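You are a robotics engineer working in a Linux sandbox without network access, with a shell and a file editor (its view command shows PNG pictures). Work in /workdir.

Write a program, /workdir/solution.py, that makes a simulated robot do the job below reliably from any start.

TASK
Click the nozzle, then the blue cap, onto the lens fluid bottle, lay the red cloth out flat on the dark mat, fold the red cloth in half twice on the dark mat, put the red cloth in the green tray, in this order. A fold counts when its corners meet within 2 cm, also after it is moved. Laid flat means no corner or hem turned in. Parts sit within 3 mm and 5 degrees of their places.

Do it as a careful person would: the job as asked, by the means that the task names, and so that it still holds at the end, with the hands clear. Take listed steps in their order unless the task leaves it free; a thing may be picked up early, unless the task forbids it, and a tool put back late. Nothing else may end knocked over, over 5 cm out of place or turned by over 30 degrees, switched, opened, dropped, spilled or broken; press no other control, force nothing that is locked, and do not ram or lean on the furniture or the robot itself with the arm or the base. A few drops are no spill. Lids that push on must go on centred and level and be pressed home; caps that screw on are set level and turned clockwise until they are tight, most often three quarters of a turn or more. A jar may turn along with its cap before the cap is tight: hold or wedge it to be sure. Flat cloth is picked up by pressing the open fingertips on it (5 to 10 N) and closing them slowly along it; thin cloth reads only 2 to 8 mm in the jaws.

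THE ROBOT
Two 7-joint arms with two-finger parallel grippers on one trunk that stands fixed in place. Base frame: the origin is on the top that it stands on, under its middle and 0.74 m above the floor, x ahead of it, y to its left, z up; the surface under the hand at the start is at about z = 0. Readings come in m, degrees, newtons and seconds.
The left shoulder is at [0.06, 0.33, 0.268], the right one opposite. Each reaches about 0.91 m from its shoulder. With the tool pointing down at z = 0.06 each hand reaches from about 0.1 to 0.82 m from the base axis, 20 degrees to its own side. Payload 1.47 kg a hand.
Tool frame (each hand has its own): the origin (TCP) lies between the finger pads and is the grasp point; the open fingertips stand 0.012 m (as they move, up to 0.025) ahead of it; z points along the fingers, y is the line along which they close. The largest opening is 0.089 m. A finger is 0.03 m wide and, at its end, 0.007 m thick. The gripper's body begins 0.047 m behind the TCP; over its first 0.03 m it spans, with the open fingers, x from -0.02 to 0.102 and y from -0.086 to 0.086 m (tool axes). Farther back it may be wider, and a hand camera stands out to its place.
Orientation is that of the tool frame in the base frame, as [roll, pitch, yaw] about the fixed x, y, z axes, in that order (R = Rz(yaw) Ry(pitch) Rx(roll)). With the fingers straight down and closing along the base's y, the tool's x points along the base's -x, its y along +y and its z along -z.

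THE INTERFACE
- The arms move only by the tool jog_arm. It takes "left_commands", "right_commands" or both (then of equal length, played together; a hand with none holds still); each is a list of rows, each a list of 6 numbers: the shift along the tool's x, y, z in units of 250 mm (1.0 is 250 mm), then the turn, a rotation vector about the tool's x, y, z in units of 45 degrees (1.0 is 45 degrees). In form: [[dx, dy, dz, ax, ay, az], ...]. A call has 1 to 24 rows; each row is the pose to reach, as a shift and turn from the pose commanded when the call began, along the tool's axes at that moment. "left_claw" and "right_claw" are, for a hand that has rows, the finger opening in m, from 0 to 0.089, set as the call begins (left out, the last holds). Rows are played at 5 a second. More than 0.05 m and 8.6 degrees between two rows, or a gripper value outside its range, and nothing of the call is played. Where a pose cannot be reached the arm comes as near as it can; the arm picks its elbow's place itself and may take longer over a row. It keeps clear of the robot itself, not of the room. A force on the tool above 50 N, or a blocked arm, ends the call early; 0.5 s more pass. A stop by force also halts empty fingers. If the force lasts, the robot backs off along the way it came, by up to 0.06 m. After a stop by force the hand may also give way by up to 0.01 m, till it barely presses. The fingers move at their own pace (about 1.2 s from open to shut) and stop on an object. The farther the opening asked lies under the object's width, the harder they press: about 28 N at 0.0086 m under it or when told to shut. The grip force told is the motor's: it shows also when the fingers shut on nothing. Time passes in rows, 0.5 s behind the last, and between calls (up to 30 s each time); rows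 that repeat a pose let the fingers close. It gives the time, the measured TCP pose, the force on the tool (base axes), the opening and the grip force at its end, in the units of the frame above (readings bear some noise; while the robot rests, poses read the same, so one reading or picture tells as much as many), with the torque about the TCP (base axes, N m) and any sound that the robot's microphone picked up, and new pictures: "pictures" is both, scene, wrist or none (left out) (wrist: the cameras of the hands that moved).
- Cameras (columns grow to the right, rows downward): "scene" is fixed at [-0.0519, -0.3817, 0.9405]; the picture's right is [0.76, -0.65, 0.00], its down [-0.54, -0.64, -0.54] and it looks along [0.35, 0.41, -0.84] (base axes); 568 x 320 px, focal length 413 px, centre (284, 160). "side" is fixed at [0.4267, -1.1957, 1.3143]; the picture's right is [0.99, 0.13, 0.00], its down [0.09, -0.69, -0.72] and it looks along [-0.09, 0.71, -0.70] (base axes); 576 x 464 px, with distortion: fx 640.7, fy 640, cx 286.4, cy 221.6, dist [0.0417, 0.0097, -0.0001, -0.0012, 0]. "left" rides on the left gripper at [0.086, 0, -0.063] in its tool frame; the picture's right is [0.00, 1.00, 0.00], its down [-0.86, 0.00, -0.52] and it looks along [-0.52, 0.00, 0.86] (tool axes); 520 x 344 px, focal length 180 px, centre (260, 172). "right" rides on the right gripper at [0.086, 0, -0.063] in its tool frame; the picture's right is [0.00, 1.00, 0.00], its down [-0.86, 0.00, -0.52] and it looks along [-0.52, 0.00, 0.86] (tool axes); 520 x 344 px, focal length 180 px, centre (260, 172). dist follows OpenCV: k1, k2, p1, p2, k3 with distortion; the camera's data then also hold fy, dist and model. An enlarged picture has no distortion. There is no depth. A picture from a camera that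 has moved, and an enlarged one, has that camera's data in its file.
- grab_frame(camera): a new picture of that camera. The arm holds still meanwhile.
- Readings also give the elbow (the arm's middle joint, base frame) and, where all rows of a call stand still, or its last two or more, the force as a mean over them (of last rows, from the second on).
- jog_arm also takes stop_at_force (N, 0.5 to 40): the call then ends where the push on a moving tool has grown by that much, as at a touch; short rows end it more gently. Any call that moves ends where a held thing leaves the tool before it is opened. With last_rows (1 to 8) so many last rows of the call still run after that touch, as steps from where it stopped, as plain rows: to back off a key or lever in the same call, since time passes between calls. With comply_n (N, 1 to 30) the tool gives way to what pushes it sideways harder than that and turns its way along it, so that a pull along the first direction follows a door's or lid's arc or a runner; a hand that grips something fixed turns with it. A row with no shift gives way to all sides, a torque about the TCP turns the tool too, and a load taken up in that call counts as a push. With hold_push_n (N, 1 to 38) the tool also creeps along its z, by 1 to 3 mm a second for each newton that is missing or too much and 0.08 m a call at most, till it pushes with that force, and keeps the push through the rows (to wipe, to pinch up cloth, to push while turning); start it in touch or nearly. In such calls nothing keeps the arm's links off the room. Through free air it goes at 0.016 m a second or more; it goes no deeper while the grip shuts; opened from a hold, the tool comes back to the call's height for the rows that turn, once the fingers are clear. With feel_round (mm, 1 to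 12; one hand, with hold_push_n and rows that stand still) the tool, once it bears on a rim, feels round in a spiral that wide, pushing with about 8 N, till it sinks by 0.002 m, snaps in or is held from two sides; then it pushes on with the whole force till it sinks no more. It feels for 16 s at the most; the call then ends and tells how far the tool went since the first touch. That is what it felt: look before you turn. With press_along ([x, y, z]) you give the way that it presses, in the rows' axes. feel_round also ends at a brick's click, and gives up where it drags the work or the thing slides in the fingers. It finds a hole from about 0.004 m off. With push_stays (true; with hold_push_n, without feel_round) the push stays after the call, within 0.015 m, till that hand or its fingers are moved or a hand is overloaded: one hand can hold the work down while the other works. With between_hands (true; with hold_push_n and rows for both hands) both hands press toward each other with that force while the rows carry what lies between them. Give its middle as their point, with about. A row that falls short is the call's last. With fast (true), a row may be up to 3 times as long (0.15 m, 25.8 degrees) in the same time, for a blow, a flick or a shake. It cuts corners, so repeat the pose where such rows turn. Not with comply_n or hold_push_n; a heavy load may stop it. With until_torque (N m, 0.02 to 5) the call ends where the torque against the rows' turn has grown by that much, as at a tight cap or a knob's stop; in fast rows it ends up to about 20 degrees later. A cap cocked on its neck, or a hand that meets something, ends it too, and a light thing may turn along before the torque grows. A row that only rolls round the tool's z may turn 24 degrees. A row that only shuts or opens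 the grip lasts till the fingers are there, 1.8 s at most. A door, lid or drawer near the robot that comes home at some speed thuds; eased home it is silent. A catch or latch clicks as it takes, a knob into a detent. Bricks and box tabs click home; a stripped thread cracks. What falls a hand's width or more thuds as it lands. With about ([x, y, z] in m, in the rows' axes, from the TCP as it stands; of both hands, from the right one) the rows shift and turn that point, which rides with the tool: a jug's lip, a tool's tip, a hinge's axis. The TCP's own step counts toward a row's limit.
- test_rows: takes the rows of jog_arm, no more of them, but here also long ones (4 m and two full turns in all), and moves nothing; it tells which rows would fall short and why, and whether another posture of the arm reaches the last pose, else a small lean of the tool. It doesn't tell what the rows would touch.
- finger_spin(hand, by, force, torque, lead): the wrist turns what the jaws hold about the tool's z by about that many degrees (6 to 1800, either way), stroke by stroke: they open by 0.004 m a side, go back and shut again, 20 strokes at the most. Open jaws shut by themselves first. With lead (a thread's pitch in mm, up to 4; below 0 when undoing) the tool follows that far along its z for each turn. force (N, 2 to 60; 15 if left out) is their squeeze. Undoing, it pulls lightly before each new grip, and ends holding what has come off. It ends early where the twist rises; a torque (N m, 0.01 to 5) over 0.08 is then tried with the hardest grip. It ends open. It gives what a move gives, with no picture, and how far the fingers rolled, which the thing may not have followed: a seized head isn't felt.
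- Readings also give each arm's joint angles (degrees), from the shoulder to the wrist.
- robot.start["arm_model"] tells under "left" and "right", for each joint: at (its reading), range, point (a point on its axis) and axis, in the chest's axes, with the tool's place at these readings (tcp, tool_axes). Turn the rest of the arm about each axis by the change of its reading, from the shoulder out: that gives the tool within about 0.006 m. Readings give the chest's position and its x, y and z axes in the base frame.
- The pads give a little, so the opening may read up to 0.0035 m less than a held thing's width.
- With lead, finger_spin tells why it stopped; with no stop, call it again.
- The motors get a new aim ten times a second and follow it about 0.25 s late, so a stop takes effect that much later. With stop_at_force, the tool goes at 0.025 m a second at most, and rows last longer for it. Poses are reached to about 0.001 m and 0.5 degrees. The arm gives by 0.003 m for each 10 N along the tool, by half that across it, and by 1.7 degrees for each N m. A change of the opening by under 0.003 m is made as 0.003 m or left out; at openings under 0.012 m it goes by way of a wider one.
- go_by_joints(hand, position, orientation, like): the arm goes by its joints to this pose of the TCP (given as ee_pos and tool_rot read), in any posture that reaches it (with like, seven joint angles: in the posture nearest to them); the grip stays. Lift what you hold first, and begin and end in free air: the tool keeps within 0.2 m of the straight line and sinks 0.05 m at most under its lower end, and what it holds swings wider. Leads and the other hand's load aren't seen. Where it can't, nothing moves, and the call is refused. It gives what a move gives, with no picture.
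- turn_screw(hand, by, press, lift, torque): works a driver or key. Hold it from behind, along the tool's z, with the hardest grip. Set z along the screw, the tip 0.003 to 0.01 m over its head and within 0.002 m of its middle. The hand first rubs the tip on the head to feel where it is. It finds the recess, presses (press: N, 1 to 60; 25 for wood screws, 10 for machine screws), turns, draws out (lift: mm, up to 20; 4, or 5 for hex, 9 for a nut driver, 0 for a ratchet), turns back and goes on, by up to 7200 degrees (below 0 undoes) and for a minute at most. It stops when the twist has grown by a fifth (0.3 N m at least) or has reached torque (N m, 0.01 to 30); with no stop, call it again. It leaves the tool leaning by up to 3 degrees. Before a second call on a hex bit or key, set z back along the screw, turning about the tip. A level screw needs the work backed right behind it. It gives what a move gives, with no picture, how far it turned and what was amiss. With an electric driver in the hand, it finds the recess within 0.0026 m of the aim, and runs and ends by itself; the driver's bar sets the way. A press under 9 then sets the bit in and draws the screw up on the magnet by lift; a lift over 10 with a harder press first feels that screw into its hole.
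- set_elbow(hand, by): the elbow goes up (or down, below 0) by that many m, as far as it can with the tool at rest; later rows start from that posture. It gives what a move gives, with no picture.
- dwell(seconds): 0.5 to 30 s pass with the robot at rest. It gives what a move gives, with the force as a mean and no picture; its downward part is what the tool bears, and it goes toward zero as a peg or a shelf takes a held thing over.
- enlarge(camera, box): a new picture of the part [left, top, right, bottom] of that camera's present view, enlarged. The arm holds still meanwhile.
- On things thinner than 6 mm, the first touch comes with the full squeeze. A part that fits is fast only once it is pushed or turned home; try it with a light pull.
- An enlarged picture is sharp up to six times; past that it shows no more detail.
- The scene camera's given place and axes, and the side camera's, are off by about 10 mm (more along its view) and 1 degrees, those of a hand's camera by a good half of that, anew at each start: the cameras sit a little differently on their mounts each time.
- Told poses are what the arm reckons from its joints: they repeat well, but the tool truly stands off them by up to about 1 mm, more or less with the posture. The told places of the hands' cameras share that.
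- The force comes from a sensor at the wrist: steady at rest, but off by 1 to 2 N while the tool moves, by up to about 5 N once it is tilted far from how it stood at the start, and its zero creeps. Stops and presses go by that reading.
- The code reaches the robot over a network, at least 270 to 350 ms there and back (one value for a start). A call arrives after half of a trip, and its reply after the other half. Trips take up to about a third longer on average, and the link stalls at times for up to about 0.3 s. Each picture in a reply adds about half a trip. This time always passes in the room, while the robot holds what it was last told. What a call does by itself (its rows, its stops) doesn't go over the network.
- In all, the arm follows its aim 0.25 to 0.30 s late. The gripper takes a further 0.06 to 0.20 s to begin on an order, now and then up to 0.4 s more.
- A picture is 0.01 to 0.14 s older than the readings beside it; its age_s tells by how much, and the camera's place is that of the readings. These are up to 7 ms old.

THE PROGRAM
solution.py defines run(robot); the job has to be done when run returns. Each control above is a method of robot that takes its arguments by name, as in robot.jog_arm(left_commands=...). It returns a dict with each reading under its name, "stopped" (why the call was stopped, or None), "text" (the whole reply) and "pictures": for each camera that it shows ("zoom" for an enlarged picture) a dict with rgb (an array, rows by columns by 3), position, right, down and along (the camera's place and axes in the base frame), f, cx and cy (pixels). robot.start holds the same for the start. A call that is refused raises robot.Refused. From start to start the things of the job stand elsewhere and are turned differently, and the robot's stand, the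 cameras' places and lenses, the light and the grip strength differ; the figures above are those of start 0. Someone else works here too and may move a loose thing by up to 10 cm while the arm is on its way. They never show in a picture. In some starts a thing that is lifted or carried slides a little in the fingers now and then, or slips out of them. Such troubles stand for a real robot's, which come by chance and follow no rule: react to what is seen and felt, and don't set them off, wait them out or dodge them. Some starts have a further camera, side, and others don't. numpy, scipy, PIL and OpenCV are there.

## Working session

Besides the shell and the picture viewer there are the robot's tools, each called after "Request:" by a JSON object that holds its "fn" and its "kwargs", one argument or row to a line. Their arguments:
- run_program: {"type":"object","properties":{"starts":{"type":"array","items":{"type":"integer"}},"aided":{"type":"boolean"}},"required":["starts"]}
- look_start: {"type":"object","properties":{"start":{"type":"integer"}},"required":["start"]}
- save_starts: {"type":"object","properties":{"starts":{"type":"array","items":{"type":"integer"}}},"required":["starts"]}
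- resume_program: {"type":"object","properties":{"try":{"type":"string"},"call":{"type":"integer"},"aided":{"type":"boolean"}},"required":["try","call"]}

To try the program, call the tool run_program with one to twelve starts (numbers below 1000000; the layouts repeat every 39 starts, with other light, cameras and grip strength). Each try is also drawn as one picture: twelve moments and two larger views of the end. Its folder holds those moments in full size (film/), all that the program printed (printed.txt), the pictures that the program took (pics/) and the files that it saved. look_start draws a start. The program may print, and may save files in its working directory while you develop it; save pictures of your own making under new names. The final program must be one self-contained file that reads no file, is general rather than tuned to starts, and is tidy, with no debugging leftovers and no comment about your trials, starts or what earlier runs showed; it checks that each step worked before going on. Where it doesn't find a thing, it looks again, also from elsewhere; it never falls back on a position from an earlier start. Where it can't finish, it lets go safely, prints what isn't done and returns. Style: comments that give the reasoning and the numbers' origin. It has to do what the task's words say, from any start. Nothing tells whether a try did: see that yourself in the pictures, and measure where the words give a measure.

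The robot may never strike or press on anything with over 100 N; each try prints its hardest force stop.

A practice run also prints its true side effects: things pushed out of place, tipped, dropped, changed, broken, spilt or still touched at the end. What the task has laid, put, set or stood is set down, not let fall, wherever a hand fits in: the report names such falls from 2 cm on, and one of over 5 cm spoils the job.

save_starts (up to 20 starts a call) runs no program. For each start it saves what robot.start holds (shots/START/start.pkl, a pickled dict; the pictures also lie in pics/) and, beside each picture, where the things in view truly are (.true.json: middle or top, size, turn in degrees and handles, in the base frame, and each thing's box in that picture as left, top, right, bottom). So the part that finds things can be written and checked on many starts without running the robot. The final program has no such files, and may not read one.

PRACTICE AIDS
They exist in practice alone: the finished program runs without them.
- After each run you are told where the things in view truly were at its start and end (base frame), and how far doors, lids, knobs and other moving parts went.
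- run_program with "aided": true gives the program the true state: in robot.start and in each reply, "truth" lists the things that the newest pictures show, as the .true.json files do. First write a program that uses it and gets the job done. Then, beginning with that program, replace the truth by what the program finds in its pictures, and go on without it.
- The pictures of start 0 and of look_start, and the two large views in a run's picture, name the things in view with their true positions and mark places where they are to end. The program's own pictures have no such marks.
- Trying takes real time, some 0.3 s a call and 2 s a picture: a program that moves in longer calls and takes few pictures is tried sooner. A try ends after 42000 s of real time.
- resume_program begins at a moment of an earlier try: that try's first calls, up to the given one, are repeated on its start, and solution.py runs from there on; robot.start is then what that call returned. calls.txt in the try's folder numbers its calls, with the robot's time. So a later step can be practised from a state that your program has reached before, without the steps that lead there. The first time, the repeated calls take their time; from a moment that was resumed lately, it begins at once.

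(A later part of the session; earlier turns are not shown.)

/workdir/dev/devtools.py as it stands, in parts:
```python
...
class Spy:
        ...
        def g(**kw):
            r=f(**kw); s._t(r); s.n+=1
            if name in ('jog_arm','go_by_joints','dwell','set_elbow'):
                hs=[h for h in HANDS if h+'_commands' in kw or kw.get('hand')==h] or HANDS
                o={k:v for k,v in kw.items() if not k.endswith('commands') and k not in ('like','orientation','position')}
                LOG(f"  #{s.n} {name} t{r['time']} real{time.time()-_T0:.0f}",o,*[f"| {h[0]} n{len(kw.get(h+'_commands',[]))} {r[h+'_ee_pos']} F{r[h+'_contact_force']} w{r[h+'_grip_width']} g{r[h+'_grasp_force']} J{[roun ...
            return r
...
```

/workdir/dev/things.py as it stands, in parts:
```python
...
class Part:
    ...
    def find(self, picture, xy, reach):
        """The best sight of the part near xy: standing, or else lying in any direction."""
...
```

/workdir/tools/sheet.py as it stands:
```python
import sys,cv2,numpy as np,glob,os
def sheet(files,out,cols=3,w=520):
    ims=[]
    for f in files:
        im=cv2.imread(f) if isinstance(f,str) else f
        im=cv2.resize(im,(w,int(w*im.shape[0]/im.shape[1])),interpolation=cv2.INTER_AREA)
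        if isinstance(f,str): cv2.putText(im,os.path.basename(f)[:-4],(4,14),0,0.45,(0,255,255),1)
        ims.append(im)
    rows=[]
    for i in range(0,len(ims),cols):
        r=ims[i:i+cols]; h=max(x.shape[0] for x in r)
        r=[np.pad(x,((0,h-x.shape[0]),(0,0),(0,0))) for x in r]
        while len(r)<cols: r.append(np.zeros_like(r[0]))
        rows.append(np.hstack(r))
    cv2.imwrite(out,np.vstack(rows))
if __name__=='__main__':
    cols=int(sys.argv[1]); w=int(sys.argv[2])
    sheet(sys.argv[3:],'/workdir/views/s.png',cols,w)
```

```bash
cd /workdir; sed -n 352,385p runs/091_start38/log.txt | cut -c1-420; sed -n '370,376p' runs/091_start38/calls.txt | cut -c1-400
```

```text
  #359 jog_arm t599.4 real1019 {'hold_push_n': 5, 'left_claw': 0.0305} | l n2 [0.4285, 0.1951, 0.0263] F[0.1, 1.1, 4.4] w0.0292 g0.3 J[4, 10, 15, 145, -6, 25, 61] 
  #360 jog_arm t600.7 real1026 {'hold_push_n': 5, 'left_claw': 0.018} | l n2 [0.428, 0.1951, 0.0265] F[0.2, 0.3, 3.5] w0.0164 g0.3 J[4, 10, 15, 145, -6, 26, 61] 
  #361 jog_arm t602.0 real1033 {'hold_push_n': 5, 'left_claw': 0.0055} | l n2 [0.428, 0.1949, 0.026] F[-0.6, -0.2, 3.9] w0.0032 g12.7 J[4, 10, 15, 145, -6, 25, 60] 
  #362 jog_arm t608.0 real1064 {'left_claw': 0.0} | l n1 [0.428, 0.1949, 0.026] F[-0.5, -0.1, 3.9] w0.0032 g12.6 J[4, 10, 15, 145, -6, 25, 60] 
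  #363 jog_arm t609.4 real1071 {} | l n2 [0.4267, 0.1951, 0.0435] F[-0.4, 0.6, -0.1] w0.0032 g12.0 J[4, 6, 16, 145, -3, 29, 59] 
PINCH [('left', 0.0032, 12.0)]
  #364 jog_arm t615.0 real1095 {} | l n24 [0.4548, 0.071, 0.2414] F[0.2, 0.3, -0.3] w0.0032 g12.7 J[24, 2, 27, 118, -44, 72, 116] 
  #365 jog_arm t617.9 real1106 {} | l n10 [0.4954, -0.0422, 0.2408] F[0.1, 0.6, -0.5] w0.0032 g12.4 J[37, 32, 26, 80, -49, 93, 124] 
ST hung   way   4  15 -10  -9 | u   5   2  -3  -3 | z  -3   2   2  -2 | OI   2 FB   5   8 | ptp  8 spread 25 | at -20 -185 w 32
  #367 jog_arm t625.5 real1140 {} | l n22 [0.2616, 0.1295, 0.0346] F[0.4, 0.3, -0.4] w0.0032 g12.0 J[173, 49, -74, 170, 62, 16, 138] 
  #368 jog_arm t627.2 real1145 {'left_claw': 0.022} | l n2 [0.2617, 0.1295, 0.0347] F[0.4, 0.3, -0.4] w0.0224 g0.1 J[173, 49, -74, 170, 62, 16, 137] 
  #369 jog_arm t628.5 real1147 {} | l n6 [0.252, 0.1273, 0.0342] F[0.7, 0.5, -0.1] w0.0224 g0.1 J[175, 42, -79, 173, 41, 11, 155] left hand out of reach, approached as far as the arm can: row 2 (row 2: joint 1 at its end (1 is at the shoulder); short by 0.013 m and 0.0 degrees)
  #370 jog_arm t629.7 real1148 {} | l n5 [0.2565, 0.1252, 0.0383] F[0.3, 0.5, -0.4] w0.0224 g0.1 J[175, 42, -81, 172, 44, 13, 149] left hand out of reach, approached as far as the arm can: row 1 (row 1: joint 1 at its end (1 is at the shoulder); short by 0.034 m and 6.0 degrees)
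ST free   way   4  -0  -5   2 | u   6   5  -6  -5 | z   0   2  -1  -1 | OI   1 FB  11  11 | ptp 12 spread 15 | at  -7 -16 w 224
  #372 jog_arm t631.8 real1150 {'left_claw': 0.089} | l n4 [0.2561, 0.1253, 0.0388] F[0.5, 0.6, -0.3] w0.0888 g0.1 J[176, 42, -81, 173, 44, 13, 149] left hand out of reach, approached as far as the arm can: row 1 (row 1: joint 1 at its end (1 is at the shoulder); short by 0.04 m and 0.0 degrees)
  #373 go_by_joints t634.0 real1152 {'hand': 'left'} | l n0 [0.2152, 0.0897, 0.0139] F[1.0, 2.2, 9.7] w0.0872 g0.1 J[161, 30, -80, 159, 17, 30, 130] stops so far: 1, the hardest at 92 N / stopped (left hand): the force on the tool passed its limit at 92 N (the readings are from after the stop); the commanded pose is now the measured one
  #375 jog_arm t636.9 real1154 {'left_claw': 0.089} | l n5 [0.2125, 0.0919, 0.1976] F[0.3, 0.5, -0.4] w0.0888 g0.1 J[173, 80, -116, 147, 41, 84, 90] stops so far: 1, the hardest at 92 N
  #376 go_by_joints t641.8 real1156 {'hand': 'left'} | l n0 [0.3213, 0.1538, 0.3376] F[-0.1, 0.9, -0.2] w0.0888 g0.1 J[27, -43, 0, 139, 10, 72, -39] stops so far: 1, the hardest at 92 N
LOOK 9 packet call 378 t 641.8 area 0.274 open 0.26 top 0.017 sides [150. 147. 153. 154.] miss [1. 1. 2. 8.] d [11, 7, 12, 5, 15, 10] [(1, 123), (0, 115), (None, 91), (None, 87), (None, 89)] hems [149. 147. 151. 145.]
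STAGE packet spread 15 False box [153.5 154.1] miss 8.1
PACKET room 0.021 Place(middle=array([0.3478, 0.0812]), course=145, face=-1, tilt=35, floor=0.0, lead=0) yaw [-84] tray 0
  #379 go_by_joints t644.7 real1159 {'hand': 'left'} | l n0 [0.259, 0.1274, 0.1996] F[0.0, 0.6, -0.3] w0.0888 g0.1 J[54, -42, -2, 159, -12, 58, -26] stops so far: 1, the hardest at 92 N
  #380 jog_arm t646.6 real1160 {'left_claw': 0.03} | l n5 [0.2588, 0.1273, 0.0501] F[-0.1, 0.6, -0.1] w0.03 g0.1 J[46, -16, 1, 170, -22, 21, -17] stops so far: 1, the hardest at 92 N
  #381 jog_arm t648.7 real1162 {'stop_at_force': 3} | l n9 [0.2587, 0.1264, 0.0279] F[-0.2, 1.0, 0.8] w0.0304 g0.0 J[42, -9, 4, 170, -29, 15, -11] stops so far: 1, the hardest at 92 N / stopped in row 7 (left hand): the force on the tool changed by as much as was asked; the commanded pose now lies on the row's line, as far along as the tool got
  #382 jog_arm t650.0 real1165 {'hold_push_n': 4} | l n2 [0.2591, 0.1265, 0.0278] F[-3.0, 2.1, 8.7] w0.0308 g1.0 J[42, -9, 4, 170, -28, 15, -12] stops so far: 1, the hardest at 92 N
  #383 jog_arm t651.3 real1168 {'hold_push_n': 4, 'left_claw': 0.01775} | l n2 [0.2655, 0.1284, 0.0283] F[-0.1, 0.7, -0.3] w0.0176 g0.0 J[41, -9, 3, 170, -29, 15, -12] stops so far: 1, the hardest at 92 N
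  #384 jog_arm t652.6 real1171 {'hold_push_n': 4, 'left_claw': 0.005499999999999998} | l n2 [0.272, 0.1278, 0.0259] F[-0.5, 1.1, 2.4] w0.004 g10.1 J[40, -7, 3, 169, -31, 14, -12] stops so far: 1, the hardest at 92 N
  #385 jog_arm t658.5 real1194 {'left_claw': 0.0} | l n1 [0.2718, 0.1279, 0.0259] F[0.2, 0.8, 2.0] w0.004 g10.2 J[40, -8, 3, 169, -31, 14, -12] stops so far: 1, the hardest at 92 N
  #386 jog_arm t659.9 real1200 {} | l n2 [0.2715, 0.1282, 0.046] F[0.3, 0.6, -0.5] w0.004 g10.5 J[44, -14, 1, 169, -23, 19, -18] stops so far: 1, the hardest at 92 N
PINCH [('left', 0.004, 10.5)]
  #387 jog_arm t665.6 real1224 {} | l n24 [0.3703, 0.044, 0.2404] F[0.0, 0.8, -0.4] w0.004 g10.6 J[51, 12, 8, 103, -28, 96, -37] stops so far: 1, the hardest at 92 N
  #388 jog_arm t668.7 real1235 {} | l n11 [0.4956, -0.0431, 0.2401] F[0.2, 0.8, -1.0] w0.0036 g10.2 J[51, 30, 6, 80, -40, 88, -60] stops so far: 1, the hardest at 92 N
ST hung   way  -2   7  -3  -3 | u   7   5  -5  -7 | z  -3   4   2  -3 | OI   0 FB  10  14 | ptp 14 spread 17 | at -18 -184 w 36
  #390 jog_arm t674.5 real1255 {} | l n22 [0.2614, 0.1286, 0.0342] F[0.4, 0.7, -0.7] w0.0036 g9.4 J[46, -9, 14, 168, -79, 31, 52] stops so far: 1, the hardest at 92 N
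370 629.7 s jog_arm
371 630.0 s grab_frame
372 631.8 s jog_arm
373 634.0 s go_by_joints
374 634.3 s grab_frame
375 636.9 s jog_arm
376 641.8 s go_by_joints
```

View /workdir/views/s.png

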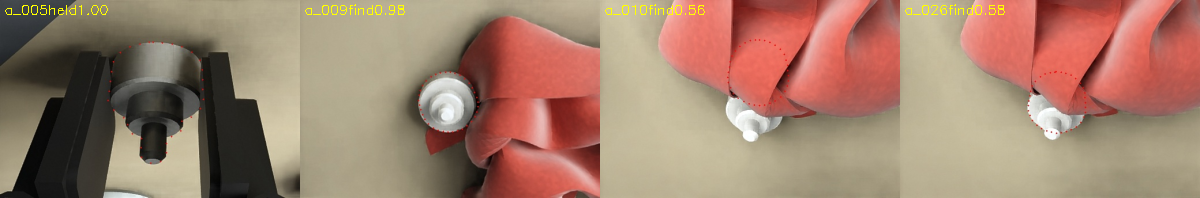

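```bash
cd /workdir; cat > /tmp/pin2.py <<'EOF'
import glob,re,ast,numpy as np
rows=[]
for f in sorted(glob.glob('runs/0[89]*_start*/log.txt')):
    run=f.split('/')[1]
    if int(run[:3]) not in (81,82,83,86,87,88,89,90,91): continue
    T=open(f).read()
    for m in re.finditer(r'STAGE strip spread (\d+) \w+ box \[([^\]]*)\]',T):
        seg=T[m.end():]; nxt=seg.find('STAGE'); rest=seg[nxt:nxt+80]; seg=seg[:nxt]
        o=re.search(r'OFF before 2 e (\[.*?\]) u (\[.*?\])',seg)
        if not o: continue
        e,u=ast.literal_eval(o[1]),ast.literal_eval(o[2])
        P=re.findall(r"PINCH \[\('left', ([0-9.]+), ([0-9.]+)",seg)
        if not P: continue
        first=seg[:seg.find('PINCH')]
        L=[l for l in first.split('\n') if 'hold_push_n' in l]
        Z=[(round(1e3*float(re.search(r'n\d+ \[[^,]*,[^,]*, ([0-9.]+)',l)[1]),1)) for l in L]
        F=[float(re.search(r'F\[[^,]*,[^,]*, ([-0-9.]+)',l)[1]) for l in L]
        W=[round(1e3*float(re.search(r' w([0-9.]+)',l)[1]),1) for l in L]
        G=[float(re.search(r' g([0-9.]+)',l)[1]) for l in L]
        r1=re.findall(r"PINCH \[\('left', ([0-9.]+), [0-9.]+\), \('right', ([0-9.]+)",T[:m.start()])
        b=re.findall(r'FOLD1 \d+ \[.*?\] (-?\d+)',T[:m.start()])
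        rows.append((float(P[0][0])>.0026,f"{run:13s} b{b[-1] if b else '?':>4s} box{m[2].split()[0]:6s} e{(e[0]+e[3])/2:5.1f}{(e[1]+e[2])/2:5.1f} u{(u[0]+u[3])/2:7.1f}{(u[1]+u[2])/2:7.1f} z{Z} F{F} w{W[-1]} g{G[-2:]} r1 {r1[-1][0][-2:] if r1 else ''} {[p[0][-2:]+('w' if float(p[1])<24 else '') for p in P]} {rest[6:24]}"))
for r in sorted(rows): print(r[1])
EOF
python3 /tmp/pin2.py | sed "s/'//g; s/, / /g; s/packet spread/P/; s/_start/_/"
```

```text
082_11   b  90 box149.3  e -4.0  1.0 u -128.0 -131.5 z[25.3 26.5 26.7 26.3] F[4.4 6.2 4.0 5.1] w5.8 g[0.3 1.3] r1 19 [19 35w] P 33 F
082_12   b 178 box149.7  e  1.5 -6.5 u -133.0 -134.0 z[24.5 25.9 26.2 25.8] F[5.3 6.2 7.2 5.3] w6.0 g[0.8 0.0] r1 21 [16 23 36w] P 45 F
082_2    b  92 box149.5  e -2.0 -4.5 u -131.0 -128.5 z[24.7 26.3 26.4 26.1] F[4.7 8.3 5.3 5.0] w8.0 g[1.6 14.4] r1 21 [15 25 36w] P 73 F
082_22   b  87 box149.5  e  1.0 -5.5 u -132.5 -133.5 z[25.3 26.4 26.6 26.2] F[6.0 6.9 6.2 3.2] w3.5 g[0.1 10.7] r1 02 [24 04w] P 24 F
082_23   b  86 box152.3  e -4.5  1.5 u -126.5 -119.5 z[25.3 26.5 26.6 26.3] F[4.5 6.5 6.5 4.7] w4.0 g[1.4 0.8] r1 22 [22 29] P 23 F
082_3    b  92 box150.   e  0.0  0.0 u -127.0 -130.5 z[25.5 26.4 26.9 26.7] F[6.9 5.5 6.4 4.4] w8.4 g[1.9 16.7] r1 19 [15 27] P 19 F
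082_6    b  81 box149.6  e -2.5  0.5 u -131.0 -135.5 z[25.7 26.8 27.1 26.8] F[5.0 6.8 6.3 3.5] w2.8 g[0.6 13.5] r1 02 [24 48w] P 17 F
083_5    b  91 box149.4  e -1.5  1.5 u -132.5 -133.0 z[25.1 26.1 26.5 26.3] F[4.8 7.7 4.2 4.6] w6.0 g[0.6 2.3] r1 21 [23 44w] P 34 F
083_7    b  91 box152.   e -4.5 -0.5 u -133.0 -136.0 z[25.4 26.6 27.0 26.3] F[5.0 6.3 4.6 4.0] w2.1 g[1.0 8.4] r1 21 [21 23 29] P 10 T
083_9    b  83 box148.7  e -2.5  0.5 u -133.0 -131.0 z[25.2 26.5 26.7 26.6] F[4.8 7.0 5.9 4.7] w4.7 g[0.4 1.8] r1 02 [25 32w] P 28 F
090_30   b  91 box151.3  e -3.5 -1.5 u -130.0 -134.0 z[25.8 26.8 27.2 26.7] F[4.7 6.6 6.3 5.0] w2.3 g[0.7 10.1] r1 02 [02 02 02 27] P 65 F
090_32   b  88 box150.1  e  2.0 -0.5 u -129.5 -129.5 z[25.1 26.4 26.6 26.2] F[6.1 6.8 5.0 4.5] w3.5 g[0.8 1.3] r1 02 [02 27] P 8 Tr
090_33   b  88 box150.9  e  1.5  0.5 u -133.0 -132.5 z[25.8 26.7 27.0 26.6] F[4.9 6.8 4.7 4.4] w4.8 g[1.1 0.1] r1 02 [02 02 02 97w] again spread 6 Fal
091_22   b 180 box149.6  e -9.0  1.0 u -132.0 -128.0 z[25.4 26.7 26.9 26.6] F[5.9 5.2 6.3 3.4] w6.8 g[0.9 16.2] r1 02 [15 02 02 24] again spread 11 Tr
091_35   b   0 box151.1  e  0.0 -0.5 u -134.5 -137.0 z[25.4 26.5 26.9 26.7] F[4.0 6.8 5.9 3.3] w5.2 g[0.3 0.9] r1 02 [24 28] P 59 F
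091_35   b   2 box150.2  e -1.5  2.0 u -130.5 -136.0 z[25.5 26.5 26.9 26.6] F[4.6 7.7 6.4 4.5] w4.8 g[0.2 0.8] r1 02 [16 16 24 28] P 63 F
091_36   b  91 box151.4  e  0.0  0.5 u -128.5 -130.0 z[25.5 26.6 26.9 26.3] F[6.6 6.8 5.8 4.0] w2.9 g[0.7 7.2] r1 02 [02 29] P 25 F
091_37   b  93 box149.8  e -3.5  0.5 u -132.0 -132.5 z[24.9 26.2 26.5 26.0] F[4.4 5.8 5.2 5.2] w5.9 g[0.1 1.5] r1 02 [23 36w] P 17 F
091_38   b  91 box149.1  e  1.0  0.0 u -133.5 -131.0 z[25.1 26.0 26.4 25.9] F[6.1 6.9 4.3 4.1] w4.0 g[0.9 0.2] r1 02 [02 32w] P 15 F
081_0    b  95 box149.5  e  0.5 -1.0 u -131.5 -134.0 z[25.0 26.1 26.3 26.3] F[4.8 8.1 4.5 4.6] w4.0 g[0.2 4.1] r1 22 [04w] P 12 T
081_1    b  91 box150.7  e -3.5  0.0 u -129.5 -130.5 z[25.7 26.9 27.0 26.5] F[5.2 5.5 4.6 4.9] w4.1 g[0.0 4.3] r1 19 [41w] P 22 F
081_10   b  88 box149.   e -5.0  1.0 u -132.0 -133.5 z[24.9 26.6 26.9 26.1] F[5.1 6.8 4.9 4.6] w3.4 g[0.6 12.2] r1 19 [34w] P 15 T
081_14   b  91 box151.1  e -1.5  0.5 u -130.5 -129.5 z[25.3 26.6 26.8 26.4] F[5.1 6.7 4.1 5.1] w5.6 g[0.1 1.1] r1 19 [29] P 15 F
081_16   b  94 box151.7  e  1.5 -2.5 u -128.5 -128.0 z[25.6 26.2 26.6 26.6] F[5.9 5.3 7.0 4.9] w3.7 g[0.3 13.4] r1 19 [28] P 16 T
081_24   b  91 box150.4  e -0.5  0.0 u -132.5 -129.5 z[25.6 26.7 26.9 26.8] F[6.7 6.0 6.3 5.4] w5.9 g[0.8 0.1] r1 19 [28] P 17 T
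081_26   b  89 box149.6  e -2.0  4.0 u -132.0 -134.0 z[25.5 26.5 26.8 26.6] F[6.2 7.1 4.7 4.5] w4.1 g[0.0 7.8] r1 19 [41w] P 27 F
081_7    b  89 box151.5  e -1.5 -1.0 u -132.0 -133.0 z[25.3 26.6 26.7 26.4] F[4.0 8.6 5.1 4.4] w3.1 g[0.6 15.6] r1 21 [29] P 16 F
081_8    b  90 box150.3  e  0.5 -1.5 u -133.5 -136.0 z[25.2 26.5 26.6 26.2] F[4.2 6.7 6.2 3.6] w3.2 g[1.1 12.0] r1 02 [32w] P 15 T
081_9    b  94 box148.7  e -2.5  2.0 u -130.0 -131.0 z[25.3 26.3 26.6 26.2] F[4.6 5.8 6.1 3.7] w3.2 g[0.5 12.7] r1 02 [32w] P 26 F
082_13   b  89 box149.9  e  0.0 -2.5 u -131.0 -130.0 z[25.5 26.5 26.7 26.4] F[4.6 6.8 6.0 3.7] w3.6 g[0.7 6.7] r1 02 [36w] P 13 T
082_19   b  86 box151.2  e  1.0 -1.0 u -129.5 -128.5 z[25.3 26.4 26.9 26.4] F[5.0 6.8 4.9 4.4] w3.6 g[0.4 9.3] r1 19 [36w] P 21 F
082_25   b  92 box150.7  e  1.5 -1.0 u -133.0 -135.5 z[25.0 25.9 26.4 26.0] F[6.1 7.4 3.8 3.8] w4.0 g[0.0 6.1] r1 02 [04w] P 43 F
082_4    b  91 box149.9  e -2.5  0.5 u -131.0 -129.5 z[25.4 26.4 26.5 26.2] F[4.7 8.0 5.9 4.0] w3.2 g[0.1 12.8] r1 21 [29w] P 16 T
082_5    b  94 box150.7  e -1.0 -2.5 u -128.5 -128.5 z[24.8 26.0 26.6 26.1] F[4.6 8.2 6.9 4.4] w3.9 g[0.9 3.8] r1 21 [39w] P 74 F
083_11   b  90 box148.1  e -2.0  0.5 u -130.0 -132.0 z[25.3 26.5 26.9 26.1] F[5.0 7.9 3.9 3.4] w3.2 g[0.5 9.4] r1 19 [32w] P 24 F
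083_26   b  88 box149.2  e -3.0  1.5 u -131.0 -130.0 z[25.6 26.9 27.1 26.7] F[4.2 7.8 4.3 3.5] w4.3 g[0.7 4.0] r1 19 [43w] P 12 T
090_17   b  78 box152.5  e  0.5  2.0 u -132.0 -134.0 z[25.0 26.2 26.6 26.2] F[4.6 6.9 5.7 3.6] w4.0 g[1.2 4.0] r1 02 [04w] P 14 F
090_21   b  92 box150.8  e -1.0 -0.5 u -131.0 -132.5 z[25.6 26.9 26.9 26.4] F[5.1 7.0 5.5 5.1] w3.2 g[0.6 15.3] r1 02 [28w] P 21 T
090_27   b  89 box149.7  e -0.5  2.0 u -130.5 -132.0 z[25.4 26.5 27.1 26.6] F[4.5 6.5 6.0 4.3] w4.0 g[0.3 6.2] r1 02 [04w] P 19 F
090_28   b  91 box149.9  e -1.0 -0.5 u -131.5 -133.5 z[25.2 26.3 26.6 26.1] F[5.3 7.3 5.0 4.1] w3.6 g[0.3 10.2] r1 02 [36w] P 23 F
090_29   b-180 box150.2  e  1.5 -3.5 u -130.5 -133.0 z[24.5 25.7 26.0 25.5] F[6.6 6.2 6.0 3.4] w3.7 g[0.1 9.2] r1 21 [37w] P 20 F
090_34   b  87 box148.3  e -0.5  1.0 u -130.0 -130.5 z[25.2 26.2 26.5 26.2] F[6.8 6.5 6.6 3.3] w5.1 g[0.4 0.2] r1 19 [29] P 18 F
090_35   b  88 box150.3  e -4.5 -1.0 u -134.5 -135.0 z[25.6 26.6 26.9 26.5] F[7.2 6.4 6.1 4.3] w4.8 g[0.8 2.3] r1 02 [28] P 22 F
091_20   b  91 box149.   e -0.5  0.0 u -132.5 -133.0 z[24.9 26.1 26.3 25.9] F[4.4 7.0 6.6 3.7] w3.1 g[1.1 11.9] r1 19 [31w] P 27 T
091_3    b  91 box149.2  e -2.0 -1.5 u -131.0 -133.0 z[25.4 26.6 26.9 26.5] F[4.5 8.4 5.9 3.7] w3.4 g[0.5 8.4] r1 19 [34w] P 20 F
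091_31   b  92 box149.6  e  0.5 -1.5 u -129.0 -132.0 z[25.2 26.3 26.6 26.2] F[5.2 7.0 5.7 3.6] w3.6 g[0.7 10.3] r1 21 [36w] P 17 F
091_33   b  86 box150.4  e  1.0 -2.5 u -132.0 -131.5 z[25.5 26.5 26.8 26.4] F[4.1 5.7 6.6 3.3] w3.3 g[0.5 12.5] r1 02 [33w] P 16 F
091_34   b  87 box151.4  e  0.0 -1.5 u -129.0 -130.0 z[25.4 26.2 26.7 26.3] F[4.5 7.7 4.4 4.1] w3.8 g[0.1 9.1] r1 19 [38w] P 23 F
```

```bash
cd /workdir; python3 tools/sheet.py 4 380 runs/091_start35/v_*packet.jpg runs/091_start22/v_*strip.jpg runs/091_start22/v_*again.jpg runs/091_start22/v_*packet.jpg runs/090_start30/v_*packet.jpg runs/090_start33/v_*again.jpg; for f in runs/080_start*/log.txt; do echo $f $(grep "PICK" $f | head -3 | tr '\n' ' ') $(sed -n '/STAGE strip/,/STAGE packet/p' $f | grep "PINCH\|STAGE packet" | head -3| cut -c1-40 | tr '\n' ' '); done
```

```text
runs/080_start1/log.txt
runs/080_start10/log.txt PINCH [('left', 0.0019, 27.3)] STAGE packet spread 30 False box [156.6
runs/080_start11/log.txt
runs/080_start14/log.txt PINCH [('left', 0.0024, 28.3)] STAGE packet spread 19 False box [159.7
runs/080_start18/log.txt PINCH [('left', 0.0041, 10.1)] STAGE packet spread 9 True box [153.8 15
runs/080_start19/log.txt
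runs/080_start2/log.txt
runs/080_start24/log.txt PINCH [('left', 0.0031, 4.9)] STAGE packet spread 29 False box [153.
runs/080_start26/log.txt PINCH [('left', 0.0041, 10.0)] STAGE packet spread 17 False box [158.
runs/080_start7/log.txt PINCH [('left', 0.0039, 10.4)] STAGE packet spread 37 True box [153.1 1
runs/080_start8/log.txt PINCH [('left', 0.0036, 6.1)] STAGE packet spread 20 False box [157.2
runs/080_start9/log.txt PINCH [('left', 0.002, 27.6)] STAGE packet spread 71 False box [155.3[ WARN:0@0.021] global loadsave.cpp:275 findDecoder imread_('runs/091_start22/v_*again.jpg'): can't open/read file: check file path/integrity
Traceback (most recent call last):
  File "/workdir/tools/sheet.py", line 18, in <module>
    sheet(sys.argv[3:],'/workdir/views/s.png',cols,w)
    ~~~~~^^^^^^^^^^^^^^^^^^^^^^^^^^^^^^^^^^^^^^^^^^^^
  File "/workdir/tools/sheet.py", line 6, in sheet
    im=cv2.resize(im,(w,int(w*im.shape[0]/im.shape[1])),interpolation=cv2.INTER_AREA)
                              ^^^^^^^^
AttributeError: 'NoneType' object has no attribute 'shape'
```

View /workdir/views/s.png

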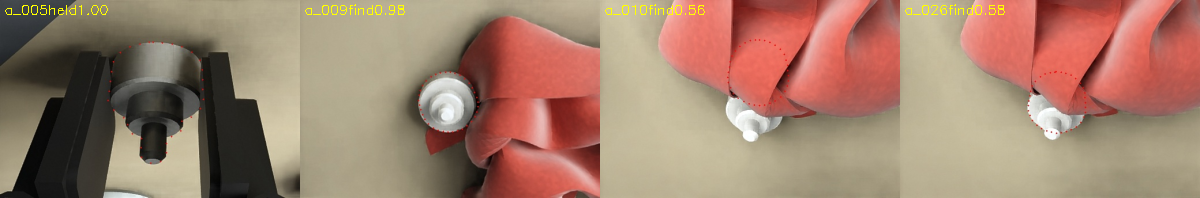

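```bash
cd /workdir; python3 tools/sheet.py 4 380 runs/091_start35/v_*packet.jpg runs/091_start22/v_*strip.jpg runs/091_start22/v_*packet.jpg runs/090_start30/v_*packet.jpg $(ls runs/090_start33/v_*strip.jpg | tail -1)
```

```text
(no output)
```

View /workdir/views/s.png

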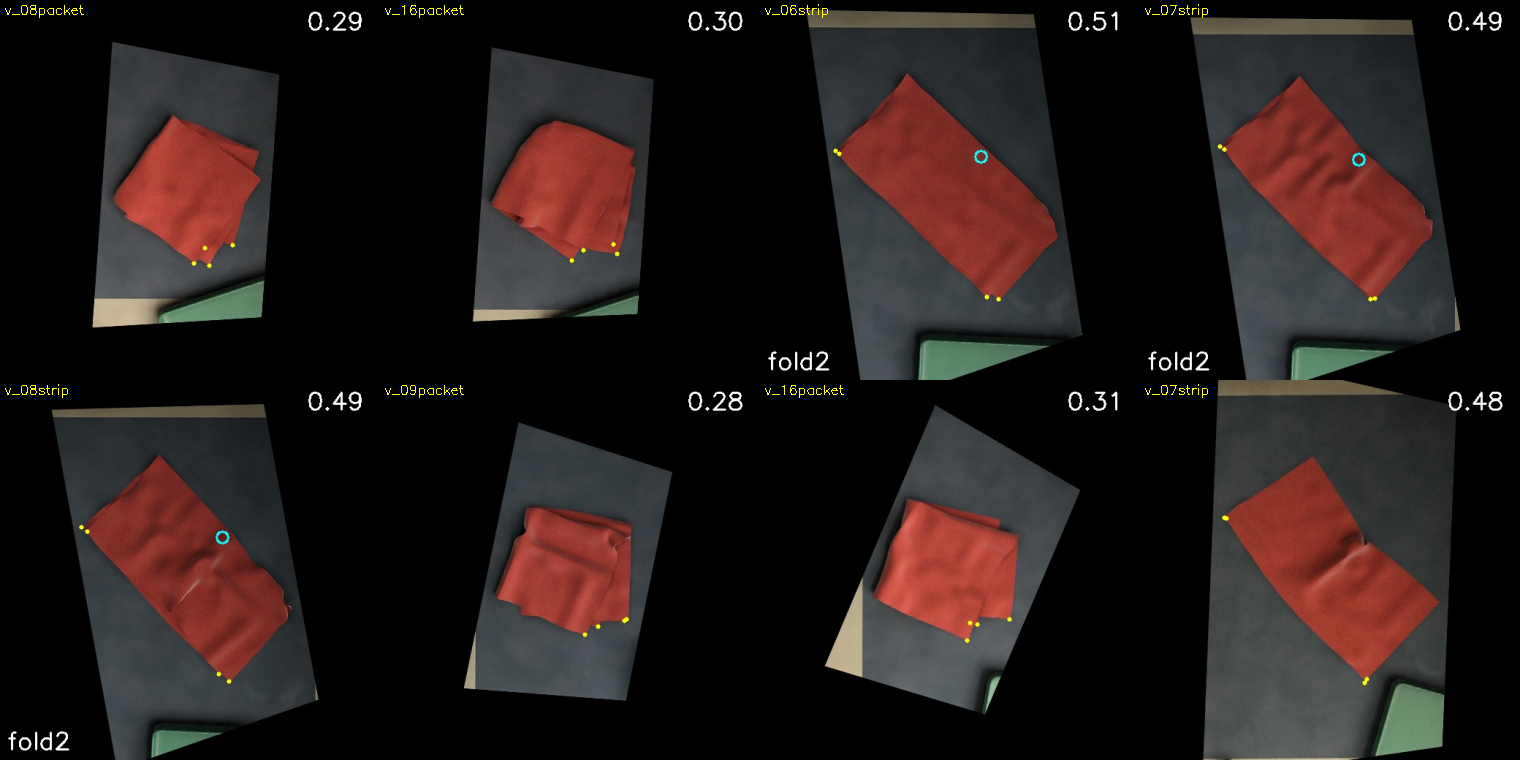

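```bash
cd /workdir; cat > /tmp/pin3.py <<'EOF'
import glob,re
rows=[]
for f in sorted(glob.glob('runs/0[89]*_start*/log.txt')):
    run=f.split('/')[1]
    if int(run[:3]) not in (80,81,82,83,90,91): continue
    T=open(f).read()
    for m in re.finditer(r'STAGE strip spread',T):
        seg=T[m.end():]; e=re.search(r'LOOK \d+ flat',seg); seg=seg[:e.start()] if e else seg
        out=[]
        for l in seg.split('\n'):
            if l.startswith('PINCH'):
                p=re.search(r"', ([0-9.]+), ([0-9.]+)",l); out.append('%d%s'%(round(float(p[1])*1e4),'w' if float(p[2])<24 else ''))
            elif l.startswith('ST hung'):
                p=re.search(r'OI +(-?\d+) FB +(-?\d+) +(-?\d+)',l); out.append('(%s|%s,%s)'%p.groups() if p else '()')
            elif l.startswith('STAGE'):
                p=l.split(); out.append(p[1][0].upper()+p[3]+';')
        rows.append(run.replace('start','')+' '+' '.join(out))
print('\n'.join(rows))
EOF
python3 /tmp/pin3.py | cut -c1-190
```

```text
080_1 
080_10 19 (18|2,-5) P30; 19w (37|7,-11) P54; 15 (40|11,-16) T60; 15 (56|24,-6) T92;
080_14 24 (10|11,1) P19; 29 (5|8,3) P18; 29 (5|18,5) T17; 29 (5|12,5) T14;
080_18 41w (5|10,9) P9; 31 (2|10,4) P10; 48w (4|3,5) T9; 0w 0w 29 (7|4,-4) T9;
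080_24 31w (-0|14,18) P29; 31w (1|16,10) P33; 28 (-2|29,19) T20; 0w 0w 0w
080_26 41w (7|12,11) P17; 41w (7|18,13) P20; 41w (8|9,8) T20; 29 (11|7,7) T9;
080_7 39w (5|-5,-13) P37; 29 (10|1,-4) P36; 29 (6|1,-5) T17; 29 (13|5,-8) T16;
080_8 36w (11|13,6) P20; 28 (7|13,3) P16; 28 (7|9,2) T12; 28 (8|10,-1) T11;
080_9 20 (27|5,14) P71; 20 (41|14,32) P85; 25 (47|13,52) T79; 20 (37|10,35) T77;
081_0 40w (10|16,7) P12; 29 (4|14,0) P8; 32 (1|8,-3) P8; 32 (3|11,-0) P8; 32 (2|13,-2) T11;
081_1 41w (13|-5,-8) P22; 29 (13|-5,-8) P18; 29 (18|-2,-5) 29 (20|47,43) P64; 29 (15|22,41) T67;
081_10 34w (9|-1,-5) P15; 30 (8|6,-2) P11; 30 (6|11,-3) 23 (32|-12,-46) P75; 23 (5|7,-55) T146;
081_14 29 (10|6,-3) P15; 32 (7|5,-6) P13; 32 (7|4,-7) P14; 29 (8|4,-6) P13; 29 (8|4,-5) T13;
081_16 28 (6|-7,-4) P16; 31 (4|-1,-4) P11; 28 (6|-4,-6) P12; 28 (7|-6,-5) P13; 28 (5|-4,-3) T11;
081_24 28 (9|6,-5) P17; 28 (-2|16,3) P13; 31 (0|9,-1) P9; 28 (1|11,4) 28 (4|18,24) T66;
081_26 41w (11|-11,-12) P27; 29 (9|-1,-8) P20; 29 (7|-2,-10) P18; 36w (10|-2,-17) P23; 36w (9|-1,-15) T20;
081_7 29 (12|6,4) P16; 31 (10|13,-2) P15; 31 (7|12,1) P12; 31 (5|14,-4) P11; 31 (6|14,-2) T10;
081_8 32w (11|4,0) P15; 28 (10|4,-1) P11; 28 (10|11,-2) P11; 44w (11|10,1) P16; 28 (9|8,1) T11;
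081_9 32w (13|-6,0) P26; 27 (15|5,4) P26; 27 (13|-2,-2) P19; 27 (15|-1,-2) P23; 27 (12|-1,-3) T20;
082_11 19 35w (22|-6,-8) P33; 29 (15|1,3) P24; 29 (12|5,4) P17; 29 (10|5,2) P20; 35w (11|1,-2) T13; 16 (10|9,-3) T17; 19 (11|0,-3) T15;
082_12 16 23 36w (15|14,8) P45; 29 (9|18,10) P41; 29 (7|18,8) P43; 29 (6|19,7) T22; 29 (8|11,3) T23; 0w T23; 0w T22;
082_13 36w (5|3,1) P13; 32 (5|3,0) T8;
082_19 36w (6|15,13) P21; 29 (4|10,3) P13; 32 (1|16,1) P15; 29 (3|12,0) T11;
082_2 15 25 36w (14|1,-12) P73; 29 (14|32,-8) P69; 25 (33|56,-8) P77;
082_22 24 40w (11|15,19) P24; 29 (6|9,6) P16; 29 (8|3,3) T13;
082_23 22 29 (2|6,-9) P23; 32 (0|21,5) P18; 29 (1|21,2) T13;
082_25 40w (10|21,20) P43; 40w (8|29,18) P37; 32 (4|21,16) P32; 32 (3|23,13) P31; 40w (5|20,14) T13;
082_3 15 27 (7|-9,3) P19; 30 (5|-8,2) P22; 42w (4|-6,-2) P16; 34w (4|-7,0) P18; 46w (7|-6,-6) P17; 46w (4|-2,-2) T9; 19 (1|-6,-5) T7; 0w T7; 0w T7; 0w T7; 0w T8;
082_4 29w (8|-8,-2) P16; 29 (-0|-6,-3) T11;
082_5 39w (16|11,4) P74; 32 (8|12,1) P75; 32 (10|12,2) T59;
082_6 24 48w (9|17,-1) P17; 44w (10|23,-3) P16; 48w (8|19,-5) P19; 44w (11|27,-3) P20; 32 (11|16,-8) T20; 0w T20; 0w T20; 0w T20;
083_11 32w (13|-1,2) P24; 45w (12|-2,1) P21; 32 (10|-1,5) P11; 45w (9|-1,-0) T14;
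083_26 43w (4|-8,-8) P12; 29 (-2|-8,-5) T11;
083_5 23 44w (10|35,22) P34; 39w (12|35,14) P31; 28 (10|24,11) P26; 32 (6|27,9) P27; 28 (9|22,9) T26; 28 (9|13,3) T17;
083_7 21 23 29 (8|-6,-9) P10; 31 (6|-6,1) T9;
083_9 25 32w (12|-9,1) P28; 27 (8|4,11) P22; 27 (9|-1,2) T15;
090_17 40w (6|-3,-7) P14; 26 (5|-1,-1) P9; 26 (3|7,0) T8;
090_21 28w (12|12,8) P21; 28 (3|4,8) T10;
090_27 40w (8|-6,-12) P19; 27 (3|-6,-1) P18; 40w (5|1,-2) T11;
090_28 36w (8|19,14) P23; 26 (5|6,13) P16; 33 (5|11,8) P34; 33 (3|7,14) P18; 33 (5|9,8) T15;
090_29 37w (13|5,5) P20; 28 (8|6,6) P20; 32 (9|8,6) P30; 39w (10|13,16) P26; 32 (7|11,7) P17; 32 (6|11,0) T11;
090_30 20 20 20 27 (36|-22,36) P65;
090_32 20 27 (3|4,4) P8; 31 (0|4,2) T10;
090_33 20 20 20 97w A6;
090_34 29 (13|-11,-2) P18; 29 (14|-8,0) P31; 45w (19|-17,-11) P29; 32 (14|-15,-7) P32; 38w (16|-9,-12) P26; 29 (15|-13,-9) P35;
090_35 
090_35 28 (8|12,-1) P22; 28 (6|15,2) P51; 28 (4|25,-2) P40; 28 (4|16,0) P55; 32 (3|24,0) T20;
091_20 31w (14|5,-0) P27; 29 (8|4,6) P17; 29 (8|-0,3) T13;
091_22 15 20 20 24 A11; 24 24 24 24w A17; 24 29w (31|-19,7) P61;
091_3 34w (8|11,-1) P20; 46w (6|8,6) P18; 27 (6|5,4) P16; 27 (4|7,-0) T20;
091_31 36w (11|17,7) P17; 27 (6|12,12) P19; 27 (6|10,11) T17;
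091_33 33w (14|4,8) P16; 29 (8|6,11) P14; 29 (11|6,7) T17;
091_34 38w (9|-9,-9) P23; 29 (11|-10,-5) P18; 29 (13|-8,-1) T14;
091_35 24 28 (27|-26,-37) P59;
091_35 16 16 24 28 (51|18,6) P63;
091_36 20 29 (2|-15,-17) P25; 29 (1|-18,-14) P24; 29 (2|3,6) P11; 29 (3|3,7) T10;
091_37 23 36w (5|-9,-13) P17; 29 (1|8,9) P13; 40w (7|13,11) T17;
091_38 20 32w (2|5,8) P15; 40w (0|10,14) P21; 40w (4|10,15) P18; 28 (2|9,11) P17; 28 (2|13,11) T16;
```

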